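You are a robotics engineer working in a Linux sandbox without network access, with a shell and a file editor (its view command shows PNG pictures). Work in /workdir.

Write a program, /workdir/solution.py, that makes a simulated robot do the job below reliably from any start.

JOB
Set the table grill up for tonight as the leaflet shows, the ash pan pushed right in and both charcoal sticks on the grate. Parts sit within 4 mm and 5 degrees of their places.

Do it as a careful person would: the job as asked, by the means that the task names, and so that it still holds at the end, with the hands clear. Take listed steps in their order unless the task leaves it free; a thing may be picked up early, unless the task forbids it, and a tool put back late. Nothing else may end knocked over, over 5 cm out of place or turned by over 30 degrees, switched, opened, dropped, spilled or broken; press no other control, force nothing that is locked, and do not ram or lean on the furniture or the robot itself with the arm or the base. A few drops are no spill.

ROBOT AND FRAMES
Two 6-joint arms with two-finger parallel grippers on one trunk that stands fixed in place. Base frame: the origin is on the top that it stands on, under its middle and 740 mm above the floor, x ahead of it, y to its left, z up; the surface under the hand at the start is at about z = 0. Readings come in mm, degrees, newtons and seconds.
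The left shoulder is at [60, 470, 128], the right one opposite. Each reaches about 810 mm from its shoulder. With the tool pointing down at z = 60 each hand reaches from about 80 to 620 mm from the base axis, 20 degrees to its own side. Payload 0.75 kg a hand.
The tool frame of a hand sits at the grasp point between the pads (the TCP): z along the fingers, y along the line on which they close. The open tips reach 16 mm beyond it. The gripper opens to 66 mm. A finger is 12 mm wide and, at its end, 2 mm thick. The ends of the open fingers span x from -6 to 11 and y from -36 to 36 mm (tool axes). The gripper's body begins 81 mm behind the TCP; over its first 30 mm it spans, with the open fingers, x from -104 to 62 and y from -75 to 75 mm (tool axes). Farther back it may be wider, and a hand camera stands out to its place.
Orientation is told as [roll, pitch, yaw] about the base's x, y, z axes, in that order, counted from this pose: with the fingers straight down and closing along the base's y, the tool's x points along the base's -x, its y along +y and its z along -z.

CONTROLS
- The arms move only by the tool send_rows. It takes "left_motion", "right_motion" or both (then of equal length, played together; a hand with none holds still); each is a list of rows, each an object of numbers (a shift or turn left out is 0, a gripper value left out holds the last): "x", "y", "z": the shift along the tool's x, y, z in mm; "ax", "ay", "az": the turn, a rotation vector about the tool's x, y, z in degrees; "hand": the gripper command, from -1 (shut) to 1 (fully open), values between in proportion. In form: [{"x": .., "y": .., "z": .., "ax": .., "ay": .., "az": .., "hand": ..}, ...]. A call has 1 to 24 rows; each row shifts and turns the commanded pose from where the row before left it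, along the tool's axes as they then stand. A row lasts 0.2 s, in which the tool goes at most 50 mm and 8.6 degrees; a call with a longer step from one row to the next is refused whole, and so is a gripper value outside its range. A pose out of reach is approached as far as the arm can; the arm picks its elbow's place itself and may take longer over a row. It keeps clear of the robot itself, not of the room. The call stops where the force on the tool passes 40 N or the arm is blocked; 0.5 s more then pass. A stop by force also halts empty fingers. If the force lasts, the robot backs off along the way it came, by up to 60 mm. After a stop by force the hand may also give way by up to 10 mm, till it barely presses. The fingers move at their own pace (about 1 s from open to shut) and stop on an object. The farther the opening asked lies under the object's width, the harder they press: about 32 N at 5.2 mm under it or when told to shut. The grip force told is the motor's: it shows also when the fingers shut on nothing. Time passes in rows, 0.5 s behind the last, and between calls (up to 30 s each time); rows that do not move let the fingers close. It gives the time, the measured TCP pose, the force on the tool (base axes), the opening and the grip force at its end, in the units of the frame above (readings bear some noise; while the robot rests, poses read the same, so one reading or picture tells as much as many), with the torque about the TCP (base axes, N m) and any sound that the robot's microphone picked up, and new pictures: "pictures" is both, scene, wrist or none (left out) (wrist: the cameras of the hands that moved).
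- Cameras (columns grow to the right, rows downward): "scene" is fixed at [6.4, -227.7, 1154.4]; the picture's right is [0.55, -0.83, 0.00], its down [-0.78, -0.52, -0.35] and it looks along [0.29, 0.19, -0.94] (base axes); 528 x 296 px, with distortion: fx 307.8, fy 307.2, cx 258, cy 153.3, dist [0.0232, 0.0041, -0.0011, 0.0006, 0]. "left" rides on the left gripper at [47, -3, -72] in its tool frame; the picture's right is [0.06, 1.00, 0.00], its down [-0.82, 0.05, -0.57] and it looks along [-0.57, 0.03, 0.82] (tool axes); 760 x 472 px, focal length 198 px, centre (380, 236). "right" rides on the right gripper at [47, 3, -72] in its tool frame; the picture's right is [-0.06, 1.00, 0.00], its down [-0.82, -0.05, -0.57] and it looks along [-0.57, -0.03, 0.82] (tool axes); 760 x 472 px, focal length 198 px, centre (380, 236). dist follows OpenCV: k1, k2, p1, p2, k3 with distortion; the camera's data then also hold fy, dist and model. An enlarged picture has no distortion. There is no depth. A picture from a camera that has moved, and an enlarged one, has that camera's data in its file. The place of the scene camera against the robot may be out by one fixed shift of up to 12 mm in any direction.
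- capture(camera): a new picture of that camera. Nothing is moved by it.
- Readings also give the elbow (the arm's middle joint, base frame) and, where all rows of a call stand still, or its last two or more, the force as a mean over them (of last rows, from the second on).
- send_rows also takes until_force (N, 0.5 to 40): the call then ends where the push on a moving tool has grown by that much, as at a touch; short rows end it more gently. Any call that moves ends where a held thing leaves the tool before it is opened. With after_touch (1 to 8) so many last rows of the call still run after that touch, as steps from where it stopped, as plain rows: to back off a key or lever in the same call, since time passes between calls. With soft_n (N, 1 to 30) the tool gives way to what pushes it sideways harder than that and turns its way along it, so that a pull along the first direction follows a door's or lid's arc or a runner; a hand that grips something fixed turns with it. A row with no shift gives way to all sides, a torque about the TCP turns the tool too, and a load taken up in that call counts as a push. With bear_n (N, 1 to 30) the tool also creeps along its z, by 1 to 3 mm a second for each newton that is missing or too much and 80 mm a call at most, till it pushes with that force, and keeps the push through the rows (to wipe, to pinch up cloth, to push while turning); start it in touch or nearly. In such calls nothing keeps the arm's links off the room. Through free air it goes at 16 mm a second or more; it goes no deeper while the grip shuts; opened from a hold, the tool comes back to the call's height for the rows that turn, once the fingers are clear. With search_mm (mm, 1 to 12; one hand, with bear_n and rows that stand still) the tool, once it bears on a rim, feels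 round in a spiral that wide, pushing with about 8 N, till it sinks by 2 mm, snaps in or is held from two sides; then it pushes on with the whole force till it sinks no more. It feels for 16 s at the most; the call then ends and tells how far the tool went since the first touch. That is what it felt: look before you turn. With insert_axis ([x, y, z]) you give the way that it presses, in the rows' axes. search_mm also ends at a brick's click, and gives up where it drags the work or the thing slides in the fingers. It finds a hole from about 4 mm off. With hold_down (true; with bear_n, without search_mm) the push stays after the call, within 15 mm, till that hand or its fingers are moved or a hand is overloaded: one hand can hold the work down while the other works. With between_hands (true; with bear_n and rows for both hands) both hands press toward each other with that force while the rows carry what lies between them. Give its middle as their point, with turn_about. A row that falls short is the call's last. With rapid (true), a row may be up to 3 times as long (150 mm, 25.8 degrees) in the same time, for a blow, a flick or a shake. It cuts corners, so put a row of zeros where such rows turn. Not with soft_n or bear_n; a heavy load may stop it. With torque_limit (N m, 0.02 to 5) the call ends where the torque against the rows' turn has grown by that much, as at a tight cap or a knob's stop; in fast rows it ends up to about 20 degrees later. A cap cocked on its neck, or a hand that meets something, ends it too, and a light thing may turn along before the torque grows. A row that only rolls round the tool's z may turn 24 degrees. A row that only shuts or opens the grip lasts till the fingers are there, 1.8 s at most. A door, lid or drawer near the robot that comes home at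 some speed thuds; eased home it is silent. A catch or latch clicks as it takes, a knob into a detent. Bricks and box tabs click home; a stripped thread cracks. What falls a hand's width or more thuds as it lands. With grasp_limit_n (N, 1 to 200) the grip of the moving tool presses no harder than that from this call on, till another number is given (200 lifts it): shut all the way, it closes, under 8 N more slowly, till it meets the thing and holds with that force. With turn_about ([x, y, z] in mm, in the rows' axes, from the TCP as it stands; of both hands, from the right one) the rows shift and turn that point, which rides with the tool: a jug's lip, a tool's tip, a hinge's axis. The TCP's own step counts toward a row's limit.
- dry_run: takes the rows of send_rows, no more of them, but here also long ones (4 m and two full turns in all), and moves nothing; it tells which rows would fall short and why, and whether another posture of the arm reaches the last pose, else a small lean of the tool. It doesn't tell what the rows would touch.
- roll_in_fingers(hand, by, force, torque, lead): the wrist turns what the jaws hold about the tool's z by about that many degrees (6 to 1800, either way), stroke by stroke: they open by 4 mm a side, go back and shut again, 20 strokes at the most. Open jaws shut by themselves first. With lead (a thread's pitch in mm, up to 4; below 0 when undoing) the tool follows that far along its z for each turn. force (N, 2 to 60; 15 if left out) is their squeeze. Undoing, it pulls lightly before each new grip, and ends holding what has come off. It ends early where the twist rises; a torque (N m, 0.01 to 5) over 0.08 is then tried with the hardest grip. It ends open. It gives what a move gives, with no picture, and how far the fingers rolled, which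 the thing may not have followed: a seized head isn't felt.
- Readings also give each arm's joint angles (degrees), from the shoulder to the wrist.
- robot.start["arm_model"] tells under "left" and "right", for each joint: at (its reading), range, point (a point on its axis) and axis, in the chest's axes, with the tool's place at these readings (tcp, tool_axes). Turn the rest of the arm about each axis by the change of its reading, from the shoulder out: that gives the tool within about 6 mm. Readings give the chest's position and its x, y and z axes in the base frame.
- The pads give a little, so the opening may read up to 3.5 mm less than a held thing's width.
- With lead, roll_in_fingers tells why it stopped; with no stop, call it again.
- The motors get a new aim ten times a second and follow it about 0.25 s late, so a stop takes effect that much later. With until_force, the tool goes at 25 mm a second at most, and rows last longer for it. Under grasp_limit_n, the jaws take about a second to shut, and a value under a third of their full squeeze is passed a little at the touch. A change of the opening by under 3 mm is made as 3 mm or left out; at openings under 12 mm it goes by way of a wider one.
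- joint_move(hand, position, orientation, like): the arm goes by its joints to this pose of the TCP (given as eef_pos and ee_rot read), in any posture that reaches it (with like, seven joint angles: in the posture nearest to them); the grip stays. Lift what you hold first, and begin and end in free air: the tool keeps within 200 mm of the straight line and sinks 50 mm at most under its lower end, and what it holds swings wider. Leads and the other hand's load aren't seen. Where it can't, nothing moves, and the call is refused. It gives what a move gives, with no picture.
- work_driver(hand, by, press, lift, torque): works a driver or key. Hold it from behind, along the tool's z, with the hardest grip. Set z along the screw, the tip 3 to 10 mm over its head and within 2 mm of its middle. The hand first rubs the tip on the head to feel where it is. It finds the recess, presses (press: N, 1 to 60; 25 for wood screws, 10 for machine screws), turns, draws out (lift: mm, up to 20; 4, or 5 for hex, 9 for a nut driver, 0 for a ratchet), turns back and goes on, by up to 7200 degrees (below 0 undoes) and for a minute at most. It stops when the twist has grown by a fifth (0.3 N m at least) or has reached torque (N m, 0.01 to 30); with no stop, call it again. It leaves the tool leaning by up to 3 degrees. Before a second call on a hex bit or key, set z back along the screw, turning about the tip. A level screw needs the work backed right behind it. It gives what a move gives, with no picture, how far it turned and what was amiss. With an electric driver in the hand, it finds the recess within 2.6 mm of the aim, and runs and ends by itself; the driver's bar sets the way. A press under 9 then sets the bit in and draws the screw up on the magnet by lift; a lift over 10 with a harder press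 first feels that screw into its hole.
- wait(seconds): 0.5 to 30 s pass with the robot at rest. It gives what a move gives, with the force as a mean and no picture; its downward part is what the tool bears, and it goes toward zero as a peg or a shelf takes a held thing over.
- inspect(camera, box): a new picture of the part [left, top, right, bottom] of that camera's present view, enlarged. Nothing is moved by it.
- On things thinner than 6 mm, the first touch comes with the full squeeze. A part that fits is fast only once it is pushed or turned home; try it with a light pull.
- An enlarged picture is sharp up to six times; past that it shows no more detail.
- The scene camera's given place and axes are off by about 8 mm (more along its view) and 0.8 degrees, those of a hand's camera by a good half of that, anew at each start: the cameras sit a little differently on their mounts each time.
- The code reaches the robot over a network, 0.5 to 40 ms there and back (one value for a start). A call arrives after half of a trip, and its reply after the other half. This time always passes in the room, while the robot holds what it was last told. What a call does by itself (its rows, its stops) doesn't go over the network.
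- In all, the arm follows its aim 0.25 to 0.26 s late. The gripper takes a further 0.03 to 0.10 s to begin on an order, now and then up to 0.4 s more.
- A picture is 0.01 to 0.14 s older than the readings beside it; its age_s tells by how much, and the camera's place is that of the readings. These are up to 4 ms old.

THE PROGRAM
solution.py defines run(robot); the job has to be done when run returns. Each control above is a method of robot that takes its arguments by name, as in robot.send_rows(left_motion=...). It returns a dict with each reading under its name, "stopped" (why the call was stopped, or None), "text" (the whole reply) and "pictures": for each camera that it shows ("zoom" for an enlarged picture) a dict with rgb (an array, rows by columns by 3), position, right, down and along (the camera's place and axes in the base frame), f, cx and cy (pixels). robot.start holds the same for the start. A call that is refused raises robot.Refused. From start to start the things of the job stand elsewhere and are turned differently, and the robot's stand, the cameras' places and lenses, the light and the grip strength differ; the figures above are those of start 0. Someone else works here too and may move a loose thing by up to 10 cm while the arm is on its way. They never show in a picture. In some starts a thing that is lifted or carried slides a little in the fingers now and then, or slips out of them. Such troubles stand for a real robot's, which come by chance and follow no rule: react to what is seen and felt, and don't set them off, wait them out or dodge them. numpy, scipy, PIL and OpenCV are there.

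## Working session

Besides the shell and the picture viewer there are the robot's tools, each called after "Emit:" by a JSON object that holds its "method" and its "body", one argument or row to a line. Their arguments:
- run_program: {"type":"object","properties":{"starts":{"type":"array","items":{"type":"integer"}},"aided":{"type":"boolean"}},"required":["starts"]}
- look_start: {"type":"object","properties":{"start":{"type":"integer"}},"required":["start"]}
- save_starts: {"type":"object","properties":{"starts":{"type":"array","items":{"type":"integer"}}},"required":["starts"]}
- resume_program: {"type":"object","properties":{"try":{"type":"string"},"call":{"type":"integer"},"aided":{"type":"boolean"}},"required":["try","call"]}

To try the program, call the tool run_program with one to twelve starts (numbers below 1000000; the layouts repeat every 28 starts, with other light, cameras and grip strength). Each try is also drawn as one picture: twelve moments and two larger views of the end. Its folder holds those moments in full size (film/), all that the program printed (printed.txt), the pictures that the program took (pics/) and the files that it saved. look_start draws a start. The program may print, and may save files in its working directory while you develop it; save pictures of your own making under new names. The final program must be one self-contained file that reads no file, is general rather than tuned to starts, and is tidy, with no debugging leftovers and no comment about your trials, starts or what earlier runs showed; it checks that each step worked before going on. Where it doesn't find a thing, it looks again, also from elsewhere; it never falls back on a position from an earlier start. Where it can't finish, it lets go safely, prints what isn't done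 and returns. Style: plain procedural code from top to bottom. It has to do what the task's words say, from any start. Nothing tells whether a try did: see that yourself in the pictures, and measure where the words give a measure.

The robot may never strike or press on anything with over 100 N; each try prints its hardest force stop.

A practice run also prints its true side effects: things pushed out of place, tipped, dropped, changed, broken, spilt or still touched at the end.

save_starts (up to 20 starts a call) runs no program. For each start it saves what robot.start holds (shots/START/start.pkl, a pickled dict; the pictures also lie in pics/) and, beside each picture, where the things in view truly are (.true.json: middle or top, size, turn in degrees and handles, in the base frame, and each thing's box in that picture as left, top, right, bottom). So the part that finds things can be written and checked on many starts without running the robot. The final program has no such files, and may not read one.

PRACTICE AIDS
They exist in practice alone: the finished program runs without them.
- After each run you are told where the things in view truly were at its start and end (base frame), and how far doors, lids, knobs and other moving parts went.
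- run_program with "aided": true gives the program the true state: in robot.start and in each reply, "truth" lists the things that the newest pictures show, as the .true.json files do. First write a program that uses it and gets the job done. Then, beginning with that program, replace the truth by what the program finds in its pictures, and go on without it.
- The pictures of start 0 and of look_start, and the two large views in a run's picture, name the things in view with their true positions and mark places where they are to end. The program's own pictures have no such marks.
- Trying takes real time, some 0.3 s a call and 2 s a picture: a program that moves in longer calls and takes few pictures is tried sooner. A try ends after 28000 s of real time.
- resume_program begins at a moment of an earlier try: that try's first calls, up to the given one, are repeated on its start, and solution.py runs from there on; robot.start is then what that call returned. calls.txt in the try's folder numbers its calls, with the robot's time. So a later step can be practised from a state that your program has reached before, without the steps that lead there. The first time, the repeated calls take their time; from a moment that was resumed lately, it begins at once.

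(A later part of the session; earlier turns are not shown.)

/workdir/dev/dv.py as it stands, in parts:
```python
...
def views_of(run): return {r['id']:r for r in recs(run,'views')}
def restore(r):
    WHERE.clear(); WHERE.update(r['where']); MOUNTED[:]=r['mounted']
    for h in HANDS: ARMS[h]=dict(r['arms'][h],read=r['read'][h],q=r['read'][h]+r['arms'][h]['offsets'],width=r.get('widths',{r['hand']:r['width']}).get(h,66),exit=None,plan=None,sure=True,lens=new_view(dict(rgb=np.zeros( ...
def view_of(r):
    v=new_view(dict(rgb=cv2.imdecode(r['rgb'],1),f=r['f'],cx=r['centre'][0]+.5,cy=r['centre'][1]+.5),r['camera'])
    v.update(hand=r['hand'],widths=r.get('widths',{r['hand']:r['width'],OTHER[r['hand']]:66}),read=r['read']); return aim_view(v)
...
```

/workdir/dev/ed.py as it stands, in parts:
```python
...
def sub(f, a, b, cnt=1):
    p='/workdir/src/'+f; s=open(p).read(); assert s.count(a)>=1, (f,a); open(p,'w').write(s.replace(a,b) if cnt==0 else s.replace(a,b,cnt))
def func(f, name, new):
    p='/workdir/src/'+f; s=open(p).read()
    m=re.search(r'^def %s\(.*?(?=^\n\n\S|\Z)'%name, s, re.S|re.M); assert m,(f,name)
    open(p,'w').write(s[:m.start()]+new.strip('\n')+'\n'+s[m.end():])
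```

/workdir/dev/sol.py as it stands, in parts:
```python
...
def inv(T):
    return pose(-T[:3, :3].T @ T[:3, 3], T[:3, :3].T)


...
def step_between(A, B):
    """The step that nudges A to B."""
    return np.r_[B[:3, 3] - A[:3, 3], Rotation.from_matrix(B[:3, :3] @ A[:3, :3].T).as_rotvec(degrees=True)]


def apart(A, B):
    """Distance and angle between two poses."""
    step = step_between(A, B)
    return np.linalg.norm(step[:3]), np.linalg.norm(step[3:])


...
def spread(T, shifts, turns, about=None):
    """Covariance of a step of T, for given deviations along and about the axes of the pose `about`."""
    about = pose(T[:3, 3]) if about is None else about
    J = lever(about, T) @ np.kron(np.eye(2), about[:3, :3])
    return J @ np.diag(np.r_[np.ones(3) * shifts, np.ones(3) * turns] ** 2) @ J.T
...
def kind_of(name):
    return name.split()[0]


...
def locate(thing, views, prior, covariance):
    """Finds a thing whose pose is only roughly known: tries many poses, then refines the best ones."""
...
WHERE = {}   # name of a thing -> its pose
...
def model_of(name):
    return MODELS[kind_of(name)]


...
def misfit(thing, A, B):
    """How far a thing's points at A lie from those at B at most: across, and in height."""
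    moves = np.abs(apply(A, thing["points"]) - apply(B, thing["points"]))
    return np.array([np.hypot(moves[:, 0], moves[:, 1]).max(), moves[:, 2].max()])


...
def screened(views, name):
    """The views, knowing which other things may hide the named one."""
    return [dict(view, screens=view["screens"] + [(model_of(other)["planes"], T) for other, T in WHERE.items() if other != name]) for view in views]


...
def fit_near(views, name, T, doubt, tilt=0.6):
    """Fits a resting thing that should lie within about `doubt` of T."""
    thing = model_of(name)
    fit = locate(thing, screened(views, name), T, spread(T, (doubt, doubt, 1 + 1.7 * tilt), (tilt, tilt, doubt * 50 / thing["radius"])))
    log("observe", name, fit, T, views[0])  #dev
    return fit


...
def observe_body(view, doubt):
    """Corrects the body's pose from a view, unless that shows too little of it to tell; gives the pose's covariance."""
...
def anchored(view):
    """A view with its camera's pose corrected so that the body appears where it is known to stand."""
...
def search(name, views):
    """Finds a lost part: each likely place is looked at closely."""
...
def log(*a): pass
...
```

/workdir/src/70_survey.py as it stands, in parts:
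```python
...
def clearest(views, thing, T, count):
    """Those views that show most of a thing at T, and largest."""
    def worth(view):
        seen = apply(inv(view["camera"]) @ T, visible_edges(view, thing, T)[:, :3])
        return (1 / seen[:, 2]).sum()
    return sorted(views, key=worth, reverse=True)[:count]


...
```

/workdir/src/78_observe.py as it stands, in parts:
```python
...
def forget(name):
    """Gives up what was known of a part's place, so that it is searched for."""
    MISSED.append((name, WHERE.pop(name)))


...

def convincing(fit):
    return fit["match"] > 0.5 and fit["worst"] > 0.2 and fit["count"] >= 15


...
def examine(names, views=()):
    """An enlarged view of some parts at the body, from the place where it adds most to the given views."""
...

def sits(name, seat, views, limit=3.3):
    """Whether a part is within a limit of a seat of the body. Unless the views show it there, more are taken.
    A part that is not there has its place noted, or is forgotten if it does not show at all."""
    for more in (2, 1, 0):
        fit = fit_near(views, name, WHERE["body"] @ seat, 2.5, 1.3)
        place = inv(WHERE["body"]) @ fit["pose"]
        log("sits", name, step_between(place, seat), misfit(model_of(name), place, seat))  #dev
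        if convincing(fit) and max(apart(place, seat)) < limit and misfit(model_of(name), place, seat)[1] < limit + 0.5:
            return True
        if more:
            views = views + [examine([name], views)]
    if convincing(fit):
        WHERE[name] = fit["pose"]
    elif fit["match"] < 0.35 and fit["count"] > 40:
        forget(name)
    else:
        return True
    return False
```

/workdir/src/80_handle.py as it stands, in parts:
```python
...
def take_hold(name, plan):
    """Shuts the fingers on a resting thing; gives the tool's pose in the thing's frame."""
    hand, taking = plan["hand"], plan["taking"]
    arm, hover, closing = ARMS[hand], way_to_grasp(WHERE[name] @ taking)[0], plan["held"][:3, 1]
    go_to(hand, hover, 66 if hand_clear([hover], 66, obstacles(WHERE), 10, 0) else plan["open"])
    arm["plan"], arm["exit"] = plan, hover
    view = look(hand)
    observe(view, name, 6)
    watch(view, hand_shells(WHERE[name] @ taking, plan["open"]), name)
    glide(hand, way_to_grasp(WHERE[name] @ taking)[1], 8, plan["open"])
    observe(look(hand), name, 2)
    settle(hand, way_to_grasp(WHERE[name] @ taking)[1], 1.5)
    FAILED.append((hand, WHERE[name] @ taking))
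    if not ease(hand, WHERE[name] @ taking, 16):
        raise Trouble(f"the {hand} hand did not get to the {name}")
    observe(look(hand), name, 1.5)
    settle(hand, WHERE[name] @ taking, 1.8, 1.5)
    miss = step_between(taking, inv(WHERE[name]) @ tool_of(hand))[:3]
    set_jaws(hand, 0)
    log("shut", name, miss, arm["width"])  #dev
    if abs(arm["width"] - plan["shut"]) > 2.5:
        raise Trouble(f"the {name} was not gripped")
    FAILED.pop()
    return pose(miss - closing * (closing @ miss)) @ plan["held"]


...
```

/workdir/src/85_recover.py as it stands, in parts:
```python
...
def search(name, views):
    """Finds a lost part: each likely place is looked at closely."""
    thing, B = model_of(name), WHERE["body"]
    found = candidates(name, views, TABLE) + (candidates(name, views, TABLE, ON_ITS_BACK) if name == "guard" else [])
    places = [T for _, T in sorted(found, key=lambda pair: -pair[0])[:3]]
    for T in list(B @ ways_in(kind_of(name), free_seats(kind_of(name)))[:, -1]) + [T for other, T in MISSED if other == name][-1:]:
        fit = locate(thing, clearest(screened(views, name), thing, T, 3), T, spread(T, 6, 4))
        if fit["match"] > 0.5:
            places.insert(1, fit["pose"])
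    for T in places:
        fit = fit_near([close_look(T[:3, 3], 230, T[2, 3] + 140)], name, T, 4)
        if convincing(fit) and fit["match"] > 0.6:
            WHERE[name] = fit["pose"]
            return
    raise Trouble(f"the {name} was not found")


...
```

```bash
cd /workdir; sed -n 60,100p dev/dv.py; cat dev/y3.py | head -40; cat dev/ed.py
```

```text
    while True:
        try: yield pickle.load(f)
        except EOFError: return
def views_of(run): return {r['id']:r for r in recs(run,'views')}
def restore(r):
    WHERE.clear(); WHERE.update(r['where']); MOUNTED[:]=r['mounted']
    for h in HANDS: ARMS[h]=dict(r['arms'][h],read=r['read'][h],q=r['read'][h]+r['arms'][h]['offsets'],width=r.get('widths',{r['hand']:r['width']}).get(h,66),exit=None,plan=None,sure=True,lens=new_view(dict(rgb=np.zeros((472,760,3)),f=198.2,cx=380,cy=236),None))
def view_of(r):
    v=new_view(dict(rgb=cv2.imdecode(r['rgb'],1),f=r['f'],cx=r['centre'][0]+.5,cy=r['centre'][1]+.5),r['camera'])
    v.update(hand=r['hand'],widths=r.get('widths',{r['hand']:r['width'],OTHER[r['hand']]:66}),read=r['read']); return aim_view(v)
def truth_str(r,names=None): return '; '.join('%s %s y%d t%d'%(KIND[t['name']],[int(x) for x in t['centre']],t['yaw'],t['tilt']) for t in r['truth'] or [] if t['name'] in KIND and (not names or KIND[t['name']] in names))
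from dv import *
import glob,os
np.set_printoptions(precision=1,suppress=True,linewidth=200)
CEN={'rail':(0,0,7),'pan':(0,-0.9,16.5),'guard':(0,0,30),'rack':(0,-34,12),'grate':(0,0,19.5),'stick':(0,0,15.6)}
def err(v,kind,est):
    tr=v['truth'] or []; b=[t for t in tr if KIND.get(t['name'])=='body']
    if not b: return None
    Bt=on_table(*b[0]['centre'][:2],b[0]['yaw']); c=apply(est,CEN[kind])
    ts=[(apply(inv(Bt),t['centre']),wrap(t['yaw']-b[0]['yaw']),t['tilt']) for t in tr if KIND.get(t['name'])==kind]
    if not ts: return None
    t=min(ts,key=lambda t:np.linalg.norm(t[0]-c))
    return np.r_[c-t[0],wrap(2*(yaw_of(est)-t[1]))/2,tilt_of(est)-t[2]]
if __name__=='__main__':
  for run in sorted(glob.glob('/workdir/runs/023_*')):
    run=os.path.basename(run); V=views_of(run); n=0
    for i in sorted(V)[:-1]:
        a,b=V[i],V.get(i+1); h=a['hand']; name=a['arms'][h]['holds']
        if not b or not name or b['hand']==h or b['arms'][h]['holds']!=name or np.abs(a['read'][h]-b['read'][h]).max()>.5 or kind_of(name)=='pan': continue
        n+=1
        if n>5: break
        restore(b); own=view_of(a); side=view_of(b); k=kind_of(name)
        if n==1 and 0: print([t for t in b['truth']][:2])
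        try:
            observe_body(own,4); e0=err(b,k,inv(WHERE['body'])@WHERE[name])
            side=anchored(side); T=WHERE[name]
            f=locate(model_of(name),screened([own,side],name),T,spread(T,3,(1.5,1.5,1)))
            print(run,i,name,'own',e0,'joint %.2f'%f['match'],err(b,k,inv(WHERE['body'])@f['pose']),np.sqrt(np.diag(f['covariance'])).round(2).tolist(),'f%.0f d%.0f'%(b['f'],apart(side['camera'],T)[0]))
        except Trouble as t: print(run,i,t)
import re
def sub(f, a, b, cnt=1):
    p='/workdir/src/'+f; s=open(p).read(); assert s.count(a)>=1, (f,a); open(p,'w').write(s.replace(a,b) if cnt==0 else s.replace(a,b,cnt))
def func(f, name, new):
    p='/workdir/src/'+f; s=open(p).read()
    m=re.search(r'^def %s\(.*?(?=^\n\n\S|\Z)'%name, s, re.S|re.M); assert m,(f,name)
    open(p,'w').write(s[:m.start()]+new.strip('\n')+'\n'+s[m.end():])
```

```bash
cd /workdir/dev; export OMP_NUM_THREADS=1 OPENBLAS_NUM_THREADS=1; cat > z1.py <<'EOF'
from y3 import *
import re
pat=sys.argv[1]
for run in sorted(glob.glob('/workdir/runs/'+pat)):
    run=os.path.basename(run); V=views_of(run)
    L=open(f'/workdir/runs/{run}/log.txt').read().split('\n')
    anch=[]; calls=[]; cur=None
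    for n,l in enumerate(L):
        m=re.search(r' anchor body #(\d+)',l)
        if m: anch.append(int(m[1]))
        m=re.search(r' sits (pan|grate|stick \d|rail \d|guard|rack)',l)
        if m:
            name=m[1]; o=re.search(r'observe .* #(\d+) ([\d.]+)/([\d.]+)/(\d+)',L[n-1])
            first=int(o[1])
            if cur and cur[0]==name and cur[1][0]==first: ids=cur[1]+[anch[-1]]; calls.pop()
            else: ids=[first]+([anch[-1]] if anch and anch[-1]==first+1 and 'anchor' in L[n-2] else [])
            cur=(name,ids,o.groups()[1:],first in anch); calls.append(cur)
    for name,ids,o,fa in calls:
        k=kind_of(name)
        if k=='stick' or float(o[0])>0.8: continue
        restore(V[ids[-1]])
        try:
            vs=[]
            for i in ids:
                v=view_of(V[i])
                if i==ids[0] and not fa:
                    if len(ids)==1: observe_body(v,3)
                    vs.append(v)
                else: vs.append(anchored(v))
        except Trouble as t: print(run,name,t); continue
        T=V[ids[-1]]['where'][name]; T=WHERE['body']@inv(V[ids[-1]]['where']['body'])@T
        f=fit_near(vs,name,T,2.5,1.3)
        fs=[locate(model_of(name),screened(vs,name),T,spread(T,(12,12,6),(6,6,3))) for _ in range(8)]
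        w=max(fs,key=lambda f:f['match']*min(1,f['count']/40))
        print(run,name,ids,o,'near %.2f/%.2f/%d'%(f['match'],f['worst'],f['count']),np.array(apart(T,f['pose'])),'wide %.2f/%.2f/%d'%(w['match'],w['worst'],w['count']),np.array(apart(T,w['pose'])),'<<<' if w['match']>f['match']+.05 else '',flush=True)
EOF
(python3 z1.py '027_*' > /tmp/z1a.txt 2>&1 &) ; timeout 560 python3 z1.py '026_*' > /tmp/z1b.txt 2>&1; cat /tmp/z1a.txt /tmp/z1b.txt | cut -c1-170
```

```text
027_start169 rail 1 [70, 71] ('0.80', '0.76', '300') near 0.80/0.75/300 [1.  0.2] wide 0.84/0.68/354 [0.9 4.9] 
027_start169 guard [100, 101] ('0.79', '0.78', '650') near 0.78/0.76/652 [1.2 1.4] wide 0.78/0.76/651 [1.2 1.4] 
027_start169 rack [112, 113] ('0.70', '0.49', '990') near 0.70/0.56/1012 [1.5 1. ] wide 0.70/0.63/1012 [1.5 1. ] 
027_start169 rack [114] ('0.79', '0.64', '662') near 0.79/0.43/659 [2.3 0.7] wide 0.79/0.43/659 [2.4 0.7] 
027_start172 grate [63] ('0.78', '0.53', '400') near 0.78/0.54/400 [0.7 0.3] wide 0.78/0.55/400 [0.7 0.3] 
027_start172 rail 1 [90, 91] ('0.80', '0.75', '310') near 0.82/0.75/310 [1.6 1.2] wide 0.85/0.77/368 [2.5 5.9] 
027_start172 guard [116, 117] ('0.78', '0.75', '506') near 0.76/0.73/495 [3.  0.9] wide 0.77/0.75/514 [3.1 1. ] 
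027_start172 rack [128, 129] ('0.75', '0.44', '1093') near 0.75/0.43/1103 [0.4 0.4] wide 0.75/0.43/1103 [0.4 0.4] 
027_start172 pan [130, 131] ('0.73', '0.73', '27') near 0.73/0.73/27 [1.7 0.4] wide 0.75/0.75/26 [2.7 1.1] 
027_start172 rail 2 [130] ('0.78', '0.63', '57') near 0.78/0.67/57 [0.9 0.1] wide 0.83/0.62/49 [2.7 3. ] 
027_start172 rack [130] ('0.75', '0.32', '686') near 0.75/0.24/684 [0.4 0.4] wide 0.75/0.21/684 [0.4 0.4] 
027_start173 pan [138] ('0.77', '0.52', '71') near 0.77/0.49/71 [0.8 0.2] wide 0.83/0.65/71 [4.9 2.6] <<<
027_start173 grate [138] ('0.72', '0.68', '255') near 0.71/0.68/255 [2.3 0.5] wide 0.72/0.69/255 [2.6 0.6] 
027_start173 guard [158, 159] ('0.80', '0.74', '646') near 0.80/0.73/646 [0.4 1. ] wide 0.80/0.73/645 [0.4 1. ] 
027_start173 rack [170, 171] ('0.75', '0.44', '1109') near 0.75/0.24/1115 [0.8 0.7] wide 0.75/0.27/1115 [0.8 0.7] 
027_start173 pan [172] ('0.79', '0.79', '16') near 0.79/0.79/16 [0.5 0.1] wide 0.85/0.85/16 [1.8 2.5] <<<
027_start175 grate [49] ('0.67', '0.53', '550') near 0.67/0.53/551 [1.  0.4] wide 0.67/0.45/550 [1.2 0.1] 
027_start175 grate [82] ('0.72', '0.61', '336') near 0.71/0.58/336 [1.1 0.2] wide 0.72/0.58/336 [1.2 0.3] 
027_start175 rail 2 [109, 110] ('0.80', '0.60', '315') near 0.80/0.58/316 [2.2 1.8] wide 0.85/0.79/312 [3.1 5.7] <<<
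027_start175 guard [133, 134] ('0.80', '0.77', '599') near 0.80/0.77/586 [0.6 0.5] wide 0.80/0.77/588 [0.6 0.5] 
027_start175 rack [151, 152] ('0.73', '0.65', '815') near 0.73/0.46/814 [0.4 0.7] wide 0.73/0.47/813 [0.4 0.8] 
027_start175 rack [153] ('0.80', '0.59', '630') near 0.79/0.47/630 [0.7 0.4] wide 0.79/0.49/630 [0.7 0.6] 
027_start177 grate [51] ('0.78', '0.62', '419') near 0.77/0.60/419 [1.6 0.3] wide 0.78/0.59/419 [1.7 0.3] 
027_start177 rack [124, 125] ('0.78', '0.35', '1055') near 0.77/0.17/1060 [1.  0.5] wide 0.77/0.17/1060 [1.  0.6] 
027_start178 rack [120, 121, 122, 123] ('0.48', '0.28', '2235') near 0.48/0.27/2243 [0.4 0.5] wide 0.77/0.44/2199 [18.4 11.6] <<<
027_start178 pan [124] ('0.78', '0.60', '141') near 0.77/0.58/140 [2.2 0.6] wide 0.78/0.60/140 [2.2 0.8] 
027_start178 rack [124, 125, 126] ('0.47', '0.17', '1728') near 0.48/0.10/1726 [0.5 0.3] wide 0.76/0.30/1812 [18.  10.9] <<<
027_start179 grate [43] ('0.79', '0.69', '486') near 0.79/0.70/486 [1.5 0.4] wide 0.79/0.70/486 [1.5 0.4] 
027_start179 rack [109, 110] ('0.75', '0.57', '1097') near 0.75/0.45/1105 [1.3 0.7] wide 0.75/0.45/1107 [1.2 0.7] 
027_start179 pan [111] ('0.78', '0.78', '16') near 0.78/0.78/16 [1.1 0.4] wide 0.78/0.78/16 [1.9 1. ] 
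027_start179 rack [111] ('0.80', '0.30', '674') near 0.80/0.32/671 [1.1 0.5] wide 0.81/0.39/671 [1.5 0.4] 
027_start180 pan [46] ('0.80', '0.62', '94') near 0.80/0.61/94 [1.2 0.7] wide 0.82/0.71/94 [5.5 4.4] 
027_start180 grate [104, 105] ('0.66', '0.58', '714') near 0.65/0.58/714 [3.1 0.2] wide 0.65/0.50/709 [3.4 0.6] 
027_start180 guard [130, 131] ('0.80', '0.69', '611') near 0.80/0.69/599 [1.1 0.2] wide 0.79/0.69/601 [1.1 0.2] 
027_start180 rack [148, 149] ('0.68', '0.32', '1063') near 0.69/0.60/1072 [0.7 0.6] wide 0.68/0.60/1070 [0.7 0.7] 
027_start180 pan [150, 151] ('0.74', '0.52', '121') near 0.77/0.55/163 [0.2 0.2] wide 0.77/0.56/163 [0.4 0.3] 
027_start180 rack [150] ('0.80', '0.39', '587') near 0.79/0.26/585 [1.8 1.2] wide 0.80/0.36/585 [4.  0.7] 
027_start181 grate [55] ('0.78', '0.55', '460') near 0.77/0.54/460 [1.  0.2] wide 0.77/0.54/460 [1.  0.3] 
027_start181 grate [121] ('0.76', '0.74', '310') near 0.76/0.70/298 [1.5 0.2] wide 0.76/0.75/298 [2.3 0.8] 
027_start181 rail 2 [121] ('0.73', '0.63', '228') near 0.72/0.60/228 [1.5 0.6] wide 0.84/0.80/226 [14.   6.1] <<<
027_start181 pan [136, 137] ('0.80', '0.82', '28') near 0.80/0.82/28 [0.2 0.2] wide 0.84/0.86/28 [0.6 1.8] 
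027_start181 grate [136] ('0.72', '0.58', '328') near 0.72/0.58/328 [1.  1.3] wide 0.73/0.61/321 [1.1 1.9] 
027_start181 grate [151] ('0.74', '0.63', '298') near 0.75/0.60/296 [1.  0.2] wide 0.75/0.60/297 [1.  0.3] 
027_start181 pan [166, 167] ('0.78', '0.78', '16') near 0.79/0.79/16 [0.2 0.1] wide 0.85/0.85/16 [1.3 1.6] <<<
027_start181 grate [166] ('0.75', '0.75', '214') near 0.75/0.74/214 [1.6 0.2] wide 0.75/0.74/207 [2.4 0.3] 
027_start181 rack [198, 199] ('0.79', '0.35', '1018') near 0.79/0.16/1022 [1.3 0.5] wide 0.79/0.18/1022 [1.3 0.5] 
027_start182 grate [45] ('0.77', '0.54', '516') near 0.77/0.52/516 [1.  0.4] wide 0.76/0.52/516 [1.  0.5] 
027_start182 rail 2 [100, 101] ('0.80', '0.71', '299') near 0.81/0.70/298 [2.5 1.1] wide 0.85/0.68/299 [2.3 1.9] 
027_start182 grate [118] ('0.72', '0.55', '290') near 0.72/0.55/288 [1.2 0.3] wide 0.72/0.57/286 [1.2 0.3] 
027_start182 rack [143, 144] ('0.76', '0.38', '1024') near 0.76/0.43/1032 [1.7 0.2] wide 0.76/0.43/1032 [1.7 0.2] 
026_start118 grate [41] ('0.74', '0.62', '520') near 0.74/0.63/520 [1.  0.3] wide 0.74/0.63/520 [1.  0.3] 
026_start118 pan [63] ('0.78', '0.61', '122') near 0.78/0.61/122 [0.9 0.4] wide 0.90/0.90/84 [3.6 5.8] <<<
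026_start118 grate [63] ('0.75', '0.60', '437') near 0.75/0.59/437 [1.2 0.5] wide 0.75/0.61/440 [1.2 0.8] 
026_start118 guard [108, 109] ('0.76', '0.73', '549') near 0.74/0.70/612 [0.9 0.2] wide 0.76/0.72/500 [0.8 0.3] 
026_start118 grate [132] ('0.75', '0.65', '308') near 0.74/0.65/289 [1.6 1. ] wide 0.75/0.65/304 [1.3 1.8] 
026_start118 grate [155] ('0.72', '0.59', '305') near 0.72/0.59/307 [1.  0.6] wide 0.72/0.60/305 [1.  0.7] 
026_start118 grate [178] ('0.69', '0.56', '254') near 0.69/0.55/255 [1.1 0.9] wide 0.70/0.59/267 [1.4 3.1] 
026_start118 rack [189, 190] ('0.66', '0.38', '879') near 0.66/0.58/882 [1.2 0.6] wide 0.66/0.56/882 [1.1 0.6] 
026_start118 rack [191] ('0.75', '0.53', '635') near 0.76/0.47/634 [1.8 0.4] wide 0.76/0.46/634 [1.9 0.5] 
026_start135 pan [44] ('0.76', '0.69', '99') near 0.77/0.68/99 [1.5 0.7] wide 0.82/0.67/110 [2.  2.1] <<<
026_start135 grate [53] ('0.74', '0.57', '488') near 0.72/0.55/488 [1.4 0.4] wide 0.73/0.56/488 [1.5 0.5] 
026_start135 grate [135] ('0.68', '0.56', '296') near 0.68/0.57/307 [1.  0.9] wide 0.68/0.58/294 [1.2 1.1] 
026_start135 rack [160, 161] ('0.74', '0.42', '989') near 0.74/0.55/996 [1.  0.7] wide 0.74/0.54/996 [1.  0.7] 
026_start135 rail 2 [162] ('0.80', '0.62', '63') near 0.80/0.61/61 [0.9 0.4] wide 0.86/0.81/49 [1.2 0.8] <<<
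026_start138 grate [53] ('0.77', '0.62', '499') near 0.76/0.61/499 [1.5 0.3] wide 0.76/0.61/499 [1.5 0.3] 
026_start138 rack [140, 141, 142] ('0.70', '0.31', '1610') near 0.71/0.41/1607 [1.4 0.5] wide 0.71/0.41/1607 [1.4 0.5] 
026_start138 pan [143] ('0.74', '0.51', '130') near 0.74/0.50/130 [0.8 0.3] wide 0.77/0.63/121 [0.9 2.6] 
026_start138 rack [143] ('0.80', '0.41', '648') near 0.81/0.64/647 [1.9 0.3] wide 0.81/0.65/647 [1.9 0.3] 
026_start140 grate [84] ('0.77', '0.68', '328') near 0.75/0.57/332 [2.  0.2] wide 0.74/0.57/306 [2.1 0.4] 
026_start140 rack [164, 165, 166] ('0.73', '0.26', '1531') near 0.74/0.49/1533 [0.6 0.2] wide 0.74/0.49/1533 [0.6 0.2] 
026_start140 pan [167] ('0.80', '0.66', '136') near 0.80/0.67/136 [2.8 0.3] wide 0.82/0.74/137 [3.4 2.9] 
026_start142 pan [79] ('0.79', '0.60', '247') near 0.78/0.59/247 [1.6 0.3] wide 0.78/0.58/247 [1.9 0.4] 
026_start142 grate [94] ('0.73', '0.53', '508') near 0.72/0.51/506 [2.2 0.6] wide 0.73/0.50/508 [2.2 0.6] 
026_start142 guard [166, 167] ('0.79', '0.71', '568') near 0.77/0.72/567 [1.2 0.6] wide 0.77/0.71/565 [1.2 0.6] 
026_start142 rack [196, 197, 198] ('0.65', '0.23', '1617') near 0.66/0.40/1608 [2.3 0.7] wide 0.66/0.40/1608 [2.3 0.7] 
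026_start142 pan [199] ('0.78', '0.70', '141') near 0.77/0.60/141 [1.1 0.3] wide 0.79/0.62/142 [1.4 2.1] 
026_start142 rack [199] ('0.78', '0.52', '575') near 0.77/0.17/572 [1.8 0.4] wide 0.77/0.20/572 [1.8 0.4] 
026_start143 grate [81] ('0.68', '0.54', '536') near 0.67/0.53/535 [1.6 0.2] wide 0.67/0.53/535 [1.7 0.3] 
026_start143 guard [134, 135] ('0.78', '0.76', '651') near 0.77/0.76/655 [1.7 1.3] wide 0.78/0.76/655 [1.7 1.3] 
026_start143 rack [150, 151] ('0.75', '0.33', '915') near 0.76/0.61/920 [2.4 0.4] wide 0.76/0.61/919 [2.4 0.4] 
026_start143 pan [152] ('0.73', '0.56', '135') near 0.73/0.55/135 [1.7 0.1] wide 0.72/0.56/135 [2.3 0.2] 
026_start143 guard [152] ('0.77', '0.59', '362') near 0.75/0.58/360 [1.8 1. ] wide 0.76/0.59/359 [1.9 1. ] 
026_start143 rack [152] ('0.75', '0.35', '692') near 0.74/0.41/691 [1.  0.3] wide 0.74/0.41/691 [1.1 0.3] 
026_start148 grate [87] ('0.74', '0.56', '559') near 0.75/0.56/559 [1.4 0.3] wide 0.75/0.57/559 [1.4 0.4] 
026_start148 rail 2 [142, 143] ('0.75', '0.50', '295') near 0.74/0.49/294 [1.3 1.1] wide 0.84/0.79/346 [1.9 5.4] <<<
026_start148 rack [176, 177, 178, 179] ('0.65', '0.37', '2310') near 0.66/0.51/2318 [6.4 0.5] wide 0.65/0.64/2302 [6.7 0.3] 
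026_start148 grate [190, 191] ('0.66', '0.80', '25') near 0.00/0.00/0 [0.8 0.2] wide 1.00/1.00/2 [1.  1.3] <<<
026_start148 guard [190] ('0.80', '0.77', '365') near 0.80/0.77/370 [0.5 0.4] wide 0.83/0.79/341 [0.5 0.4] 
026_start148 rack [195, 196, 197] ('0.71', '0.37', '2080') near 0.72/0.45/2074 [2.8 2.2] wide 0.72/0.44/2073 [2.8 2.3] 
026_start148 grate [216] ('0.67', '0.47', '298') near 0.67/0.49/298 [0.6 0.2] wide 0.68/0.48/298 [0.8 0.5] 
026_start148 rack [227, 228] ('0.71', '0.55', '974') near 0.71/0.65/983 [0.7 1.2] wide 0.71/0.66/983 [0.7 1.2] 
026_start148 rack [229] ('0.71', '0.48', '630') near 0.72/0.50/645 [1.1 1.5] wide 0.74/0.63/649 [1.5 1.4] 
026_start157 grate [63] ('0.67', '0.40', '501') near 0.67/0.39/501 [2.5 0.4] wide 0.68/0.40/500 [2.4 0.5] 
026_start157 rack [148, 149] ('0.74', '0.29', '946') near 0.74/0.52/950 [1.2 0.5] wide 0.74/0.57/951 [1.2 0.4] 
026_start157 pan [150] ('0.78', '0.66', '123') near 0.77/0.66/121 [1.3 0.4] wide 0.76/0.66/102 [2.3 1. ] 
026_start157 rack [150] ('0.76', '0.68', '650') near 0.75/0.48/649 [1.  0.3] wide 0.75/0.45/649 [1.  0.4] 
026_start162 grate [93] ('0.75', '0.55', '544') near 0.74/0.53/543 [1.3 0.3] wide 0.74/0.55/544 [1.3 0.3] 
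026_start162 pan [152, 153, 154] ('0.78', '0.78', '11') near 0.78/0.78/11 [1.4 0.5] wide 0.84/0.83/57 [8.6 4.3] <<<
026_start162 grate [152] ('0.64', '0.44', '264') near 0.65/0.43/257 [1.3 0.4] wide 0.65/0.43/257 [1.3 0.5] 
026_start162 rack [187, 188] ('0.76', '0.44', '923') near 0.76/0.37/929 [1.2 0.4] wide 0.75/0.36/929 [1.3 0.4] 
026_start162 pan [189, 190, 191] ('0.76', '0.76', '11') near 0.78/0.78/12 [1.1 0.1] wide 0.74/0.74/11 [1.1 0.5] 
026_start162 rack [189] ('0.79', '0.41', '696') near 0.78/0.69/694 [2.7 1.2] wide 0.79/0.26/693 [0.9 0.2] 
026_start164 rack [118, 119] ('0.73', '0.45', '939') near 0.75/0.72/938 [1.6 0.3] wide 0.75/0.39/939 [0.7 1. ] 
026_start164 rail 1 [120] ('0.78', '0.71', '57') near 0.79/0.72/58 [2.1 0.3] wide 0.80/0.73/58 [2.2 0.6] 
026_start164 guard [120] ('0.78', '0.72', '366') near 0.74/0.66/364 [0.7 0.3] wide 0.74/0.66/364 [0.8 0.4] 
026_start164 rack [120] ('0.76', '0.50', '573') near 0.77/0.49/570 [0.6 0.4] wide 0.77/0.53/570 [0.6 0.4] 
```

```bash
cd /workdir/dev; cat > /tmp/e1.py <<'EOF'
import sys; sys.path.insert(0,'/workdir/dev')
from ed import *
func('78_observe.py','sits','''
def sits(name, seat, views, limit=3.3):
    """Whether a part is within a limit of a seat of the body. Unless the views show it there, more are taken.
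    A part that is not there has its place noted, or is forgotten if it does not show at all. A stick is too dark to show well."""
    T, dark = WHERE["body"] @ seat, kind_of(name) == "stick"
    for more in (2, 1, 0):
        fit = fit_near(views, name, T, 2.5, 1.3)
        if not dark and fit["match"] < 0.68 and fit["count"] > 40:
            askew = fit_askew(views, name, T)
            fit = askew if askew["match"] > fit["match"] + 0.15 and askew["count"] > 40 else fit
        seated = max(apart(fit["pose"], T)) < limit and misfit(model_of(name), fit["pose"], T)[1] < limit + 0.5
        log("sits", name, step_between(inv(WHERE["body"]) @ fit["pose"], seat), misfit(model_of(name), fit["pose"], T), round(fit["match"], 2))  #dev
        if seated and convincing(fit) and (dark or fit["match"] > 0.57):
            return True
        if more:
            views = views + [examine([name], views)]
    if fit["match"] < (0.35 if dark else 0.53) and fit["count"] > 40:
        forget(name)
        return False
    if not seated and (convincing(fit) or not dark and fit["count"] > 40):
        WHERE[name] = fit["pose"]
        return False
    return True
''')
sub('78_observe.py','''def convincing(fit):''','''def fit_askew(views, name, T):
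    """Fits a part that may lie askew near T. Its bars make for many false fits, so the best of several counts."""
    views, doubt = screened(views, name), spread(T, (12, 12, 6), (6, 6, 3))
    return max((locate(model_of(name), views, T, doubt) for _ in range(10)), key=lambda fit: fit["match"] * min(1, fit["count"] / 60))


def convincing(fit):''')
sub('85_recover.py','''        fit = locate(thing, clearest(screened(views, name), thing, T, 3), T, spread(T, 6, 4))
''','''        fit = fit_askew(clearest(screened(views, name), thing, T, 3), name, T)
''')
sub('80_handle.py','''    if abs(arm["width"] - plan["shut"]) > 2.5:
''','''    if not -2.5 < arm["width"] - plan["shut"] < 2.5 + 0.4 * apart(taking, plan["held"])[1]:
''')
EOF
python3 /tmp/e1.py; cd ..; ./mk.sh; cat src/35_search.py src/70_survey.py
```

```text
# ---------------------------------------------------------------- searching the table for a thing

CELL = 2.0
LEVELS = {"body": RIM, "pan": 18, "grate": 10, "stick": 18, "rail": 10, "guard": 30, "rack": 16}
ON_ITS_BACK = shift(z=30) @ turn(0, -90)   # how the guard lies when it has tipped over
TURNS = {"body": 180, "grate": 180, "stick": 180, "rail": 180}


def grid_over(area, level, cell):
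    xs, ys = np.arange(area[0], area[1], cell) + cell / 2, np.arange(area[2], area[3], cell) + cell / 2
    return np.stack(np.broadcast_arrays(xs[None], ys[:, None], level), -1).astype(np.float32)


def unscreened(view, points):
    seen = in_frame(view, apply(inv(view["camera"]), points))
    for planes, place in view["screens"]:
        if seen.any():
            seen[seen] = ~hidden(planes, apply(inv(place), points[seen]), apply(inv(place), view["camera"][:3, 3]))
    return seen


def tints(view, points):
    """The picture's colours at a grid of points, as logs over the colour of the table's wood."""
    def logs(places):
        return np.log(sample(view["image"], project(view, apply(inv(view["camera"]), places))) + 4)

    if "wood" not in view["kept"]:
        table = grid_over((0, 650, -650, 550), 0, 12)
        shown = logs(table).reshape(-1, 3)[unscreened(view, table.reshape(-1, 3))]
        shown = shown[(shown[:, 0] - shown[:, 1] < 0.45) & (shown[:, 0] - shown[:, 2] > 0.3)]
        view["kept"]["wood"] = (np.median(shown, 0) if len(shown) > 20 else np.log([168, 139, 94])).astype(np.float32)
    return logs(points) - view["kept"]["wood"]


def traits(plan):
    """Of tints seen from above: how dark, pale grey and red each place is, and which way a line runs there."""
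    def above(value, limit, width):
        return np.clip(0.5 + (value - limit) / width, 0, 1)
    red, green, blue = cv2.split(plan)
    grey, bright = above(blue - red, 0.27, 0.25), above((red + green + blue) / 3, -0.42, 0.35)
    dx, dy = cv2.Sobel(plan, -1, 1, 0) / 8, cv2.Sobel(plan, -1, 0, 1) / 8
    xx, xy, yy = (cv2.transform(a * b, np.ones((1, 3))) for a, b in ((dx, dx), (dx, dy), (dy, dy)))
    found = [grey * (1 - bright), grey * bright, above(red - green, 0.22, 0.25), (xx - yy) / (xx + yy + 0.01), 2 * xy / (xx + yy + 0.01)]
    return np.dstack([cv2.GaussianBlur(cv2.resize(trait, None, fx=0.5, fy=0.5, interpolation=cv2.INTER_AREA), (0, 0), 1.0) for trait in found])


def table_map(views, area, level):
    """The traits of the table at a level, merged over the views, and how well each place is seen."""
    points, coarse = grid_over(area, level, CELL), grid_over(area, level, 6 * CELL)
    total, weights = 0, 0
    for view in views:
        merged = traits(tints(view, points))
        ray = view["camera"][:3, 3] - coarse
        weight = ray[..., 2] ** 2 / (ray ** 2).sum(-1) ** 2 * 4e5 * unscreened(view, coarse.reshape(-1, 3)).reshape(coarse.shape[:2])
        weight = cv2.resize(cv2.erode(weight, np.ones((3, 3))), merged.shape[1::-1]).astype(np.float32)
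        total, weights = total + merged * weight[..., None], weights + weight
    return total / (weights[..., None] + 0.03), weights


def top_view(thing, rest, level):
    """The tints of a resting thing as seen from above, and its outline."""
    reach = 4 * CELL * np.ceil((np.linalg.norm(apply(rest, thing["points"])[:, :2], axis=1).max() + 20) / (4 * CELL)) + CELL
    ground = grid_over((-reach, reach, -reach, reach), 0, CELL / 2)
    points = apply(inv(rest), ground.reshape(-1, 3))
    tops = np.zeros((len(thing["sight"]), len(points)), np.float32)
    for top, planes in zip(tops, thing["sight"]):
        rate = (planes[:, :3] @ rest[2, :3])[:, None]
        cut = -heights(planes[None], points)[:, 0] / np.where(np.abs(rate) < 1e-6, 1e-6, rate)
        upper, lower = np.where(rate > -1e-6, cut, 1e3).min(0), np.where(rate <= -1e-6, cut, -1e3).max(0)
        top[:] = upper * (upper > lower) * (upper < level + 45)
    covered = tops.max(0) > 0
    shade = 0.006 * np.clip(level - tops.max(0), 0, 60)
    plan = ((TINTS[thing["stuffs"][tops.argmax(0)]] - shade[:, None]) * covered[:, None]).reshape(ground.shape)
    outline = cv2.dilate(covered.reshape(ground.shape[:2]).astype(np.float32), cv2.getStructuringElement(cv2.MORPH_ELLIPSE, (25, 25)))
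    return cv2.resize(np.dstack([plan, outline]).astype(np.float32), None, fx=0.5, fy=0.5, interpolation=cv2.INTER_AREA)


def proposals(kind, table, area, rest, level, count):
    """The poses at which a thing's top view agrees best with a table map, with their agreement."""
    plan = top_view(MODELS[kind], rest, level)
    worth = np.array([1, 1, 1.5, 1, 1] if kind != "body" else [0.3, 0.3, 0.3, 1, 1], np.float32)
    table = table * worth
    yaws = np.arange(0, TURNS.get(kind, 360), 10 if kind == "stick" else 4)
    layers, energy, scores = cv2.split(table), (table ** 2).sum(2), np.zeros((len(yaws), *table.shape[:2]), np.float32)
    for yaw, score in zip(yaws, scores):
        turned = cv2.warpAffine(plan, cv2.getRotationMatrix2D(((len(plan) - 1) / 2,) * 2, -float(yaw), 1), plan.shape[:2])
        wanted = traits(np.ascontiguousarray(turned[..., :3])) * worth
        window = cv2.resize(turned[..., 3], wanted.shape[:2], interpolation=cv2.INTER_AREA)
        agreement = sum(cv2.filter2D(layer, -1, wish, borderType=cv2.BORDER_CONSTANT)
                        for layer, wish in zip(layers, cv2.split(wanted)) if np.abs(wish).max() > 0.05)
        own = (wanted ** 2).sum()
        score[:] = agreement / np.sqrt(own * (cv2.filter2D(energy, -1, window, borderType=cv2.BORDER_CONSTANT) + 0.15 * own))
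    places, found = grid_over(area, 0, 2 * CELL), []
    for _ in range(count):
        k, row, column = np.unravel_index(scores.argmax(), scores.shape)
        found.append((scores[k, row, column], on_table(*places[row, column, :2], yaws[k]) @ rest))
        alike = np.abs(wrap((yaws - yaws[k]) * 360 / TURNS.get(kind, 360))) < 60
        near = np.linalg.norm(places - places[row, column], axis=2) < 22
        scores[alike[:, None, None] & near] = -1
    return found


# ---------------------------------------------------------------- finding the things

PARTS = ("pan", "grate", "stick 1", "stick 2", "rail 1", "rail 2", "guard", "rack")
TABLE = (-150, 786, -720, 768)


def loose_parts():
    return [name for name in PARTS if name not in MOUNTED]


def clearest(views, thing, T, count):
    """Those views that show most of a thing at T, and largest."""
    def worth(view):
        seen = apply(inv(view["camera"]) @ T, visible_edges(view, thing, T)[:, :3])
        return (1 / seen[:, 2]).sum()
    return sorted(views, key=worth, reverse=True)[:count]


def find_body(views):
    """Where the body stands and which way round, from views whose poses are still some degrees off."""
    body, area, fits = MODELS["body"], (-48, 768, -504, 504), []
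    for view in views:
        for _, T in proposals("body", table_map([view], area, RIM)[0], area, np.eye(4), RIM, 2):
            fit = locate(body, [view], T, spread(T, 2, 1.5, view["camera"]) + spread(T, (6, 6, 10), (2.5, 2.5, 3)))
            if fit["match"] > 0.75 and fit["count"] > 300:
                fits.append(flat(fit["pose"]))
    if not fits:
        raise Trouble("the grill's body was not found")
    return min(fits, key=lambda T: sum(min(apart(T, other)[0], 80) for other in fits))


def sightings_of(name, views, shifts, turns):
    T, thing = WHERE[name], model_of(name)
    fits = [(view, name, locate(thing, [view], T, spread(T, shifts, turns, view["camera"])))
            for view in screened(views, name) if len(visible_edges(view, thing, T)) > 0.12 * len(thing["edges"])]
    return [(view, name, fit) for view, name, fit in fits if fit["match"] > 0.62]


def calibrate_on_body(views):
    for shifts, turns in ((7, 2.8), (2, 0.6)):
        sightings = sightings_of("body", views, shifts, turns)
        if any(sum(view["hand"] == hand for view, _, _ in sightings) < 3 for hand in HANDS):
            raise Trouble("the grill's body was not seen often enough")
        both = [sum(refine(MODELS["body"], [view], T, T, spread(T, 1, 0.3))["match"] for view, _, fit in sightings
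                    for T in [fit["pose"] @ turn(2, angle)]) for angle in (0, 180)]
        calibrate(sightings)
        WHERE["body"] = WHERE["body"] @ turn(2, 180 * np.argmax(both))
        for view in views:
            aim_view(view)


def find_leaflet(views):
    """The leaflet stands somewhere along the back of the table and faces the robot."""
    leaflet, views, fits = MODELS["leaflet"], screened(views, "leaflet"), []
    for y in range(-600, 721, 110):
        T = on_table(630, y, -90)
        T = locate(leaflet, clearest(views, leaflet, T, 4), T, spread(T, (45, 50, 0.1), (0.05, 0.05, 5)))["pose"]
        fits.append(refine(leaflet, views, T, T, spread(T, (4, 4, 0.1), (0.05, 0.05, 2))))
    best = max(fits, key=lambda fit: (fit["match"] - 0.4) * fit["count"])
    if best["match"] < 0.58:
        raise Trouble("the leaflet was not found")
    return flat(best["pose"])


def candidates(name, views, area, rest=np.eye(4), count=6):
    """Poses at which a part may lie on the table, with their merits, the best first."""
    kind, thing, views, found = kind_of(name), model_of(name), screened(views, name), []
    for score, T in proposals(kind, table_map(views, area, LEVELS[kind])[0], area, rest, LEVELS[kind], count):
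        fit = locate(thing, clearest(views, thing, T, 4), T, spread(T, (4, 4, 0.3), (0.1, 0.1, 5 if kind == "stick" else 3)))
        if clearance([(thing, fit["pose"])], [(model_of(other), place) for other, place in WHERE.items() if other != name]) > -4:
            found.append((score + fit["match"] * min(1, fit["count"] / 40), fit["pose"]))
    return sorted(found, key=lambda pair: -pair[0])


def scan(hand, target, distance, lowest, unlike=()):
    travel(hand, viewpoint(hand, target, distance, lowest, unlike), 66)
    return look(hand)


def sweep(hand, scatter):
    """Pictures of a hand's half of the table, from places that vary by `scatter`."""
    views = []
    for x, y in np.array([(380, 480), (600, 250), (100, 230), (380, 20)]) * (1, SIDE[hand]) + RNG.uniform(-scatter, scatter, (4, 2)):
        with contextlib.suppress(Unreachable):
            views.append(scan(hand, (x, y, 0), 460, 310))
    park(hand)
    return views + [look(hand)] * (len(views) < 4)


def survey(scatter):
    """Looks the table over with both hands, calibrates them on the grill's body and finds everything."""
    WHERE.clear()
    views = []
    for hand in HANDS:
        views += sweep(hand, scatter)
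        ARMS[hand]["mount"] = ARMS[hand]["fitted mount"] = fit_mount(hand, [view for view in views if view["hand"] == hand])
    WHERE["body"] = find_body([aim_view(view) for view in views])
    for hand in HANDS:
        used = []
        for _ in range(3):
            views.append(scan(hand, WHERE["body"][:3, 3] + (0, 0, 70), 350, 300, used))
            used.append(ARMS[hand]["q"])
        park(hand)
    calibrate_on_body(views)
    WHERE["leaflet"] = find_leaflet(views)
    for name in ("pan", "grate", "rack", "rail 1", "rail 2", "stick 1", "stick 2", "guard"):
        found = candidates(name, views, TABLE)
        log("found", name, [(round(merit, 2), T[:2, 3].round()) for merit, T in found[:3]])  #dev
        if found and found[0][0] > 1.15:
            WHERE[name] = found[0][1]
```

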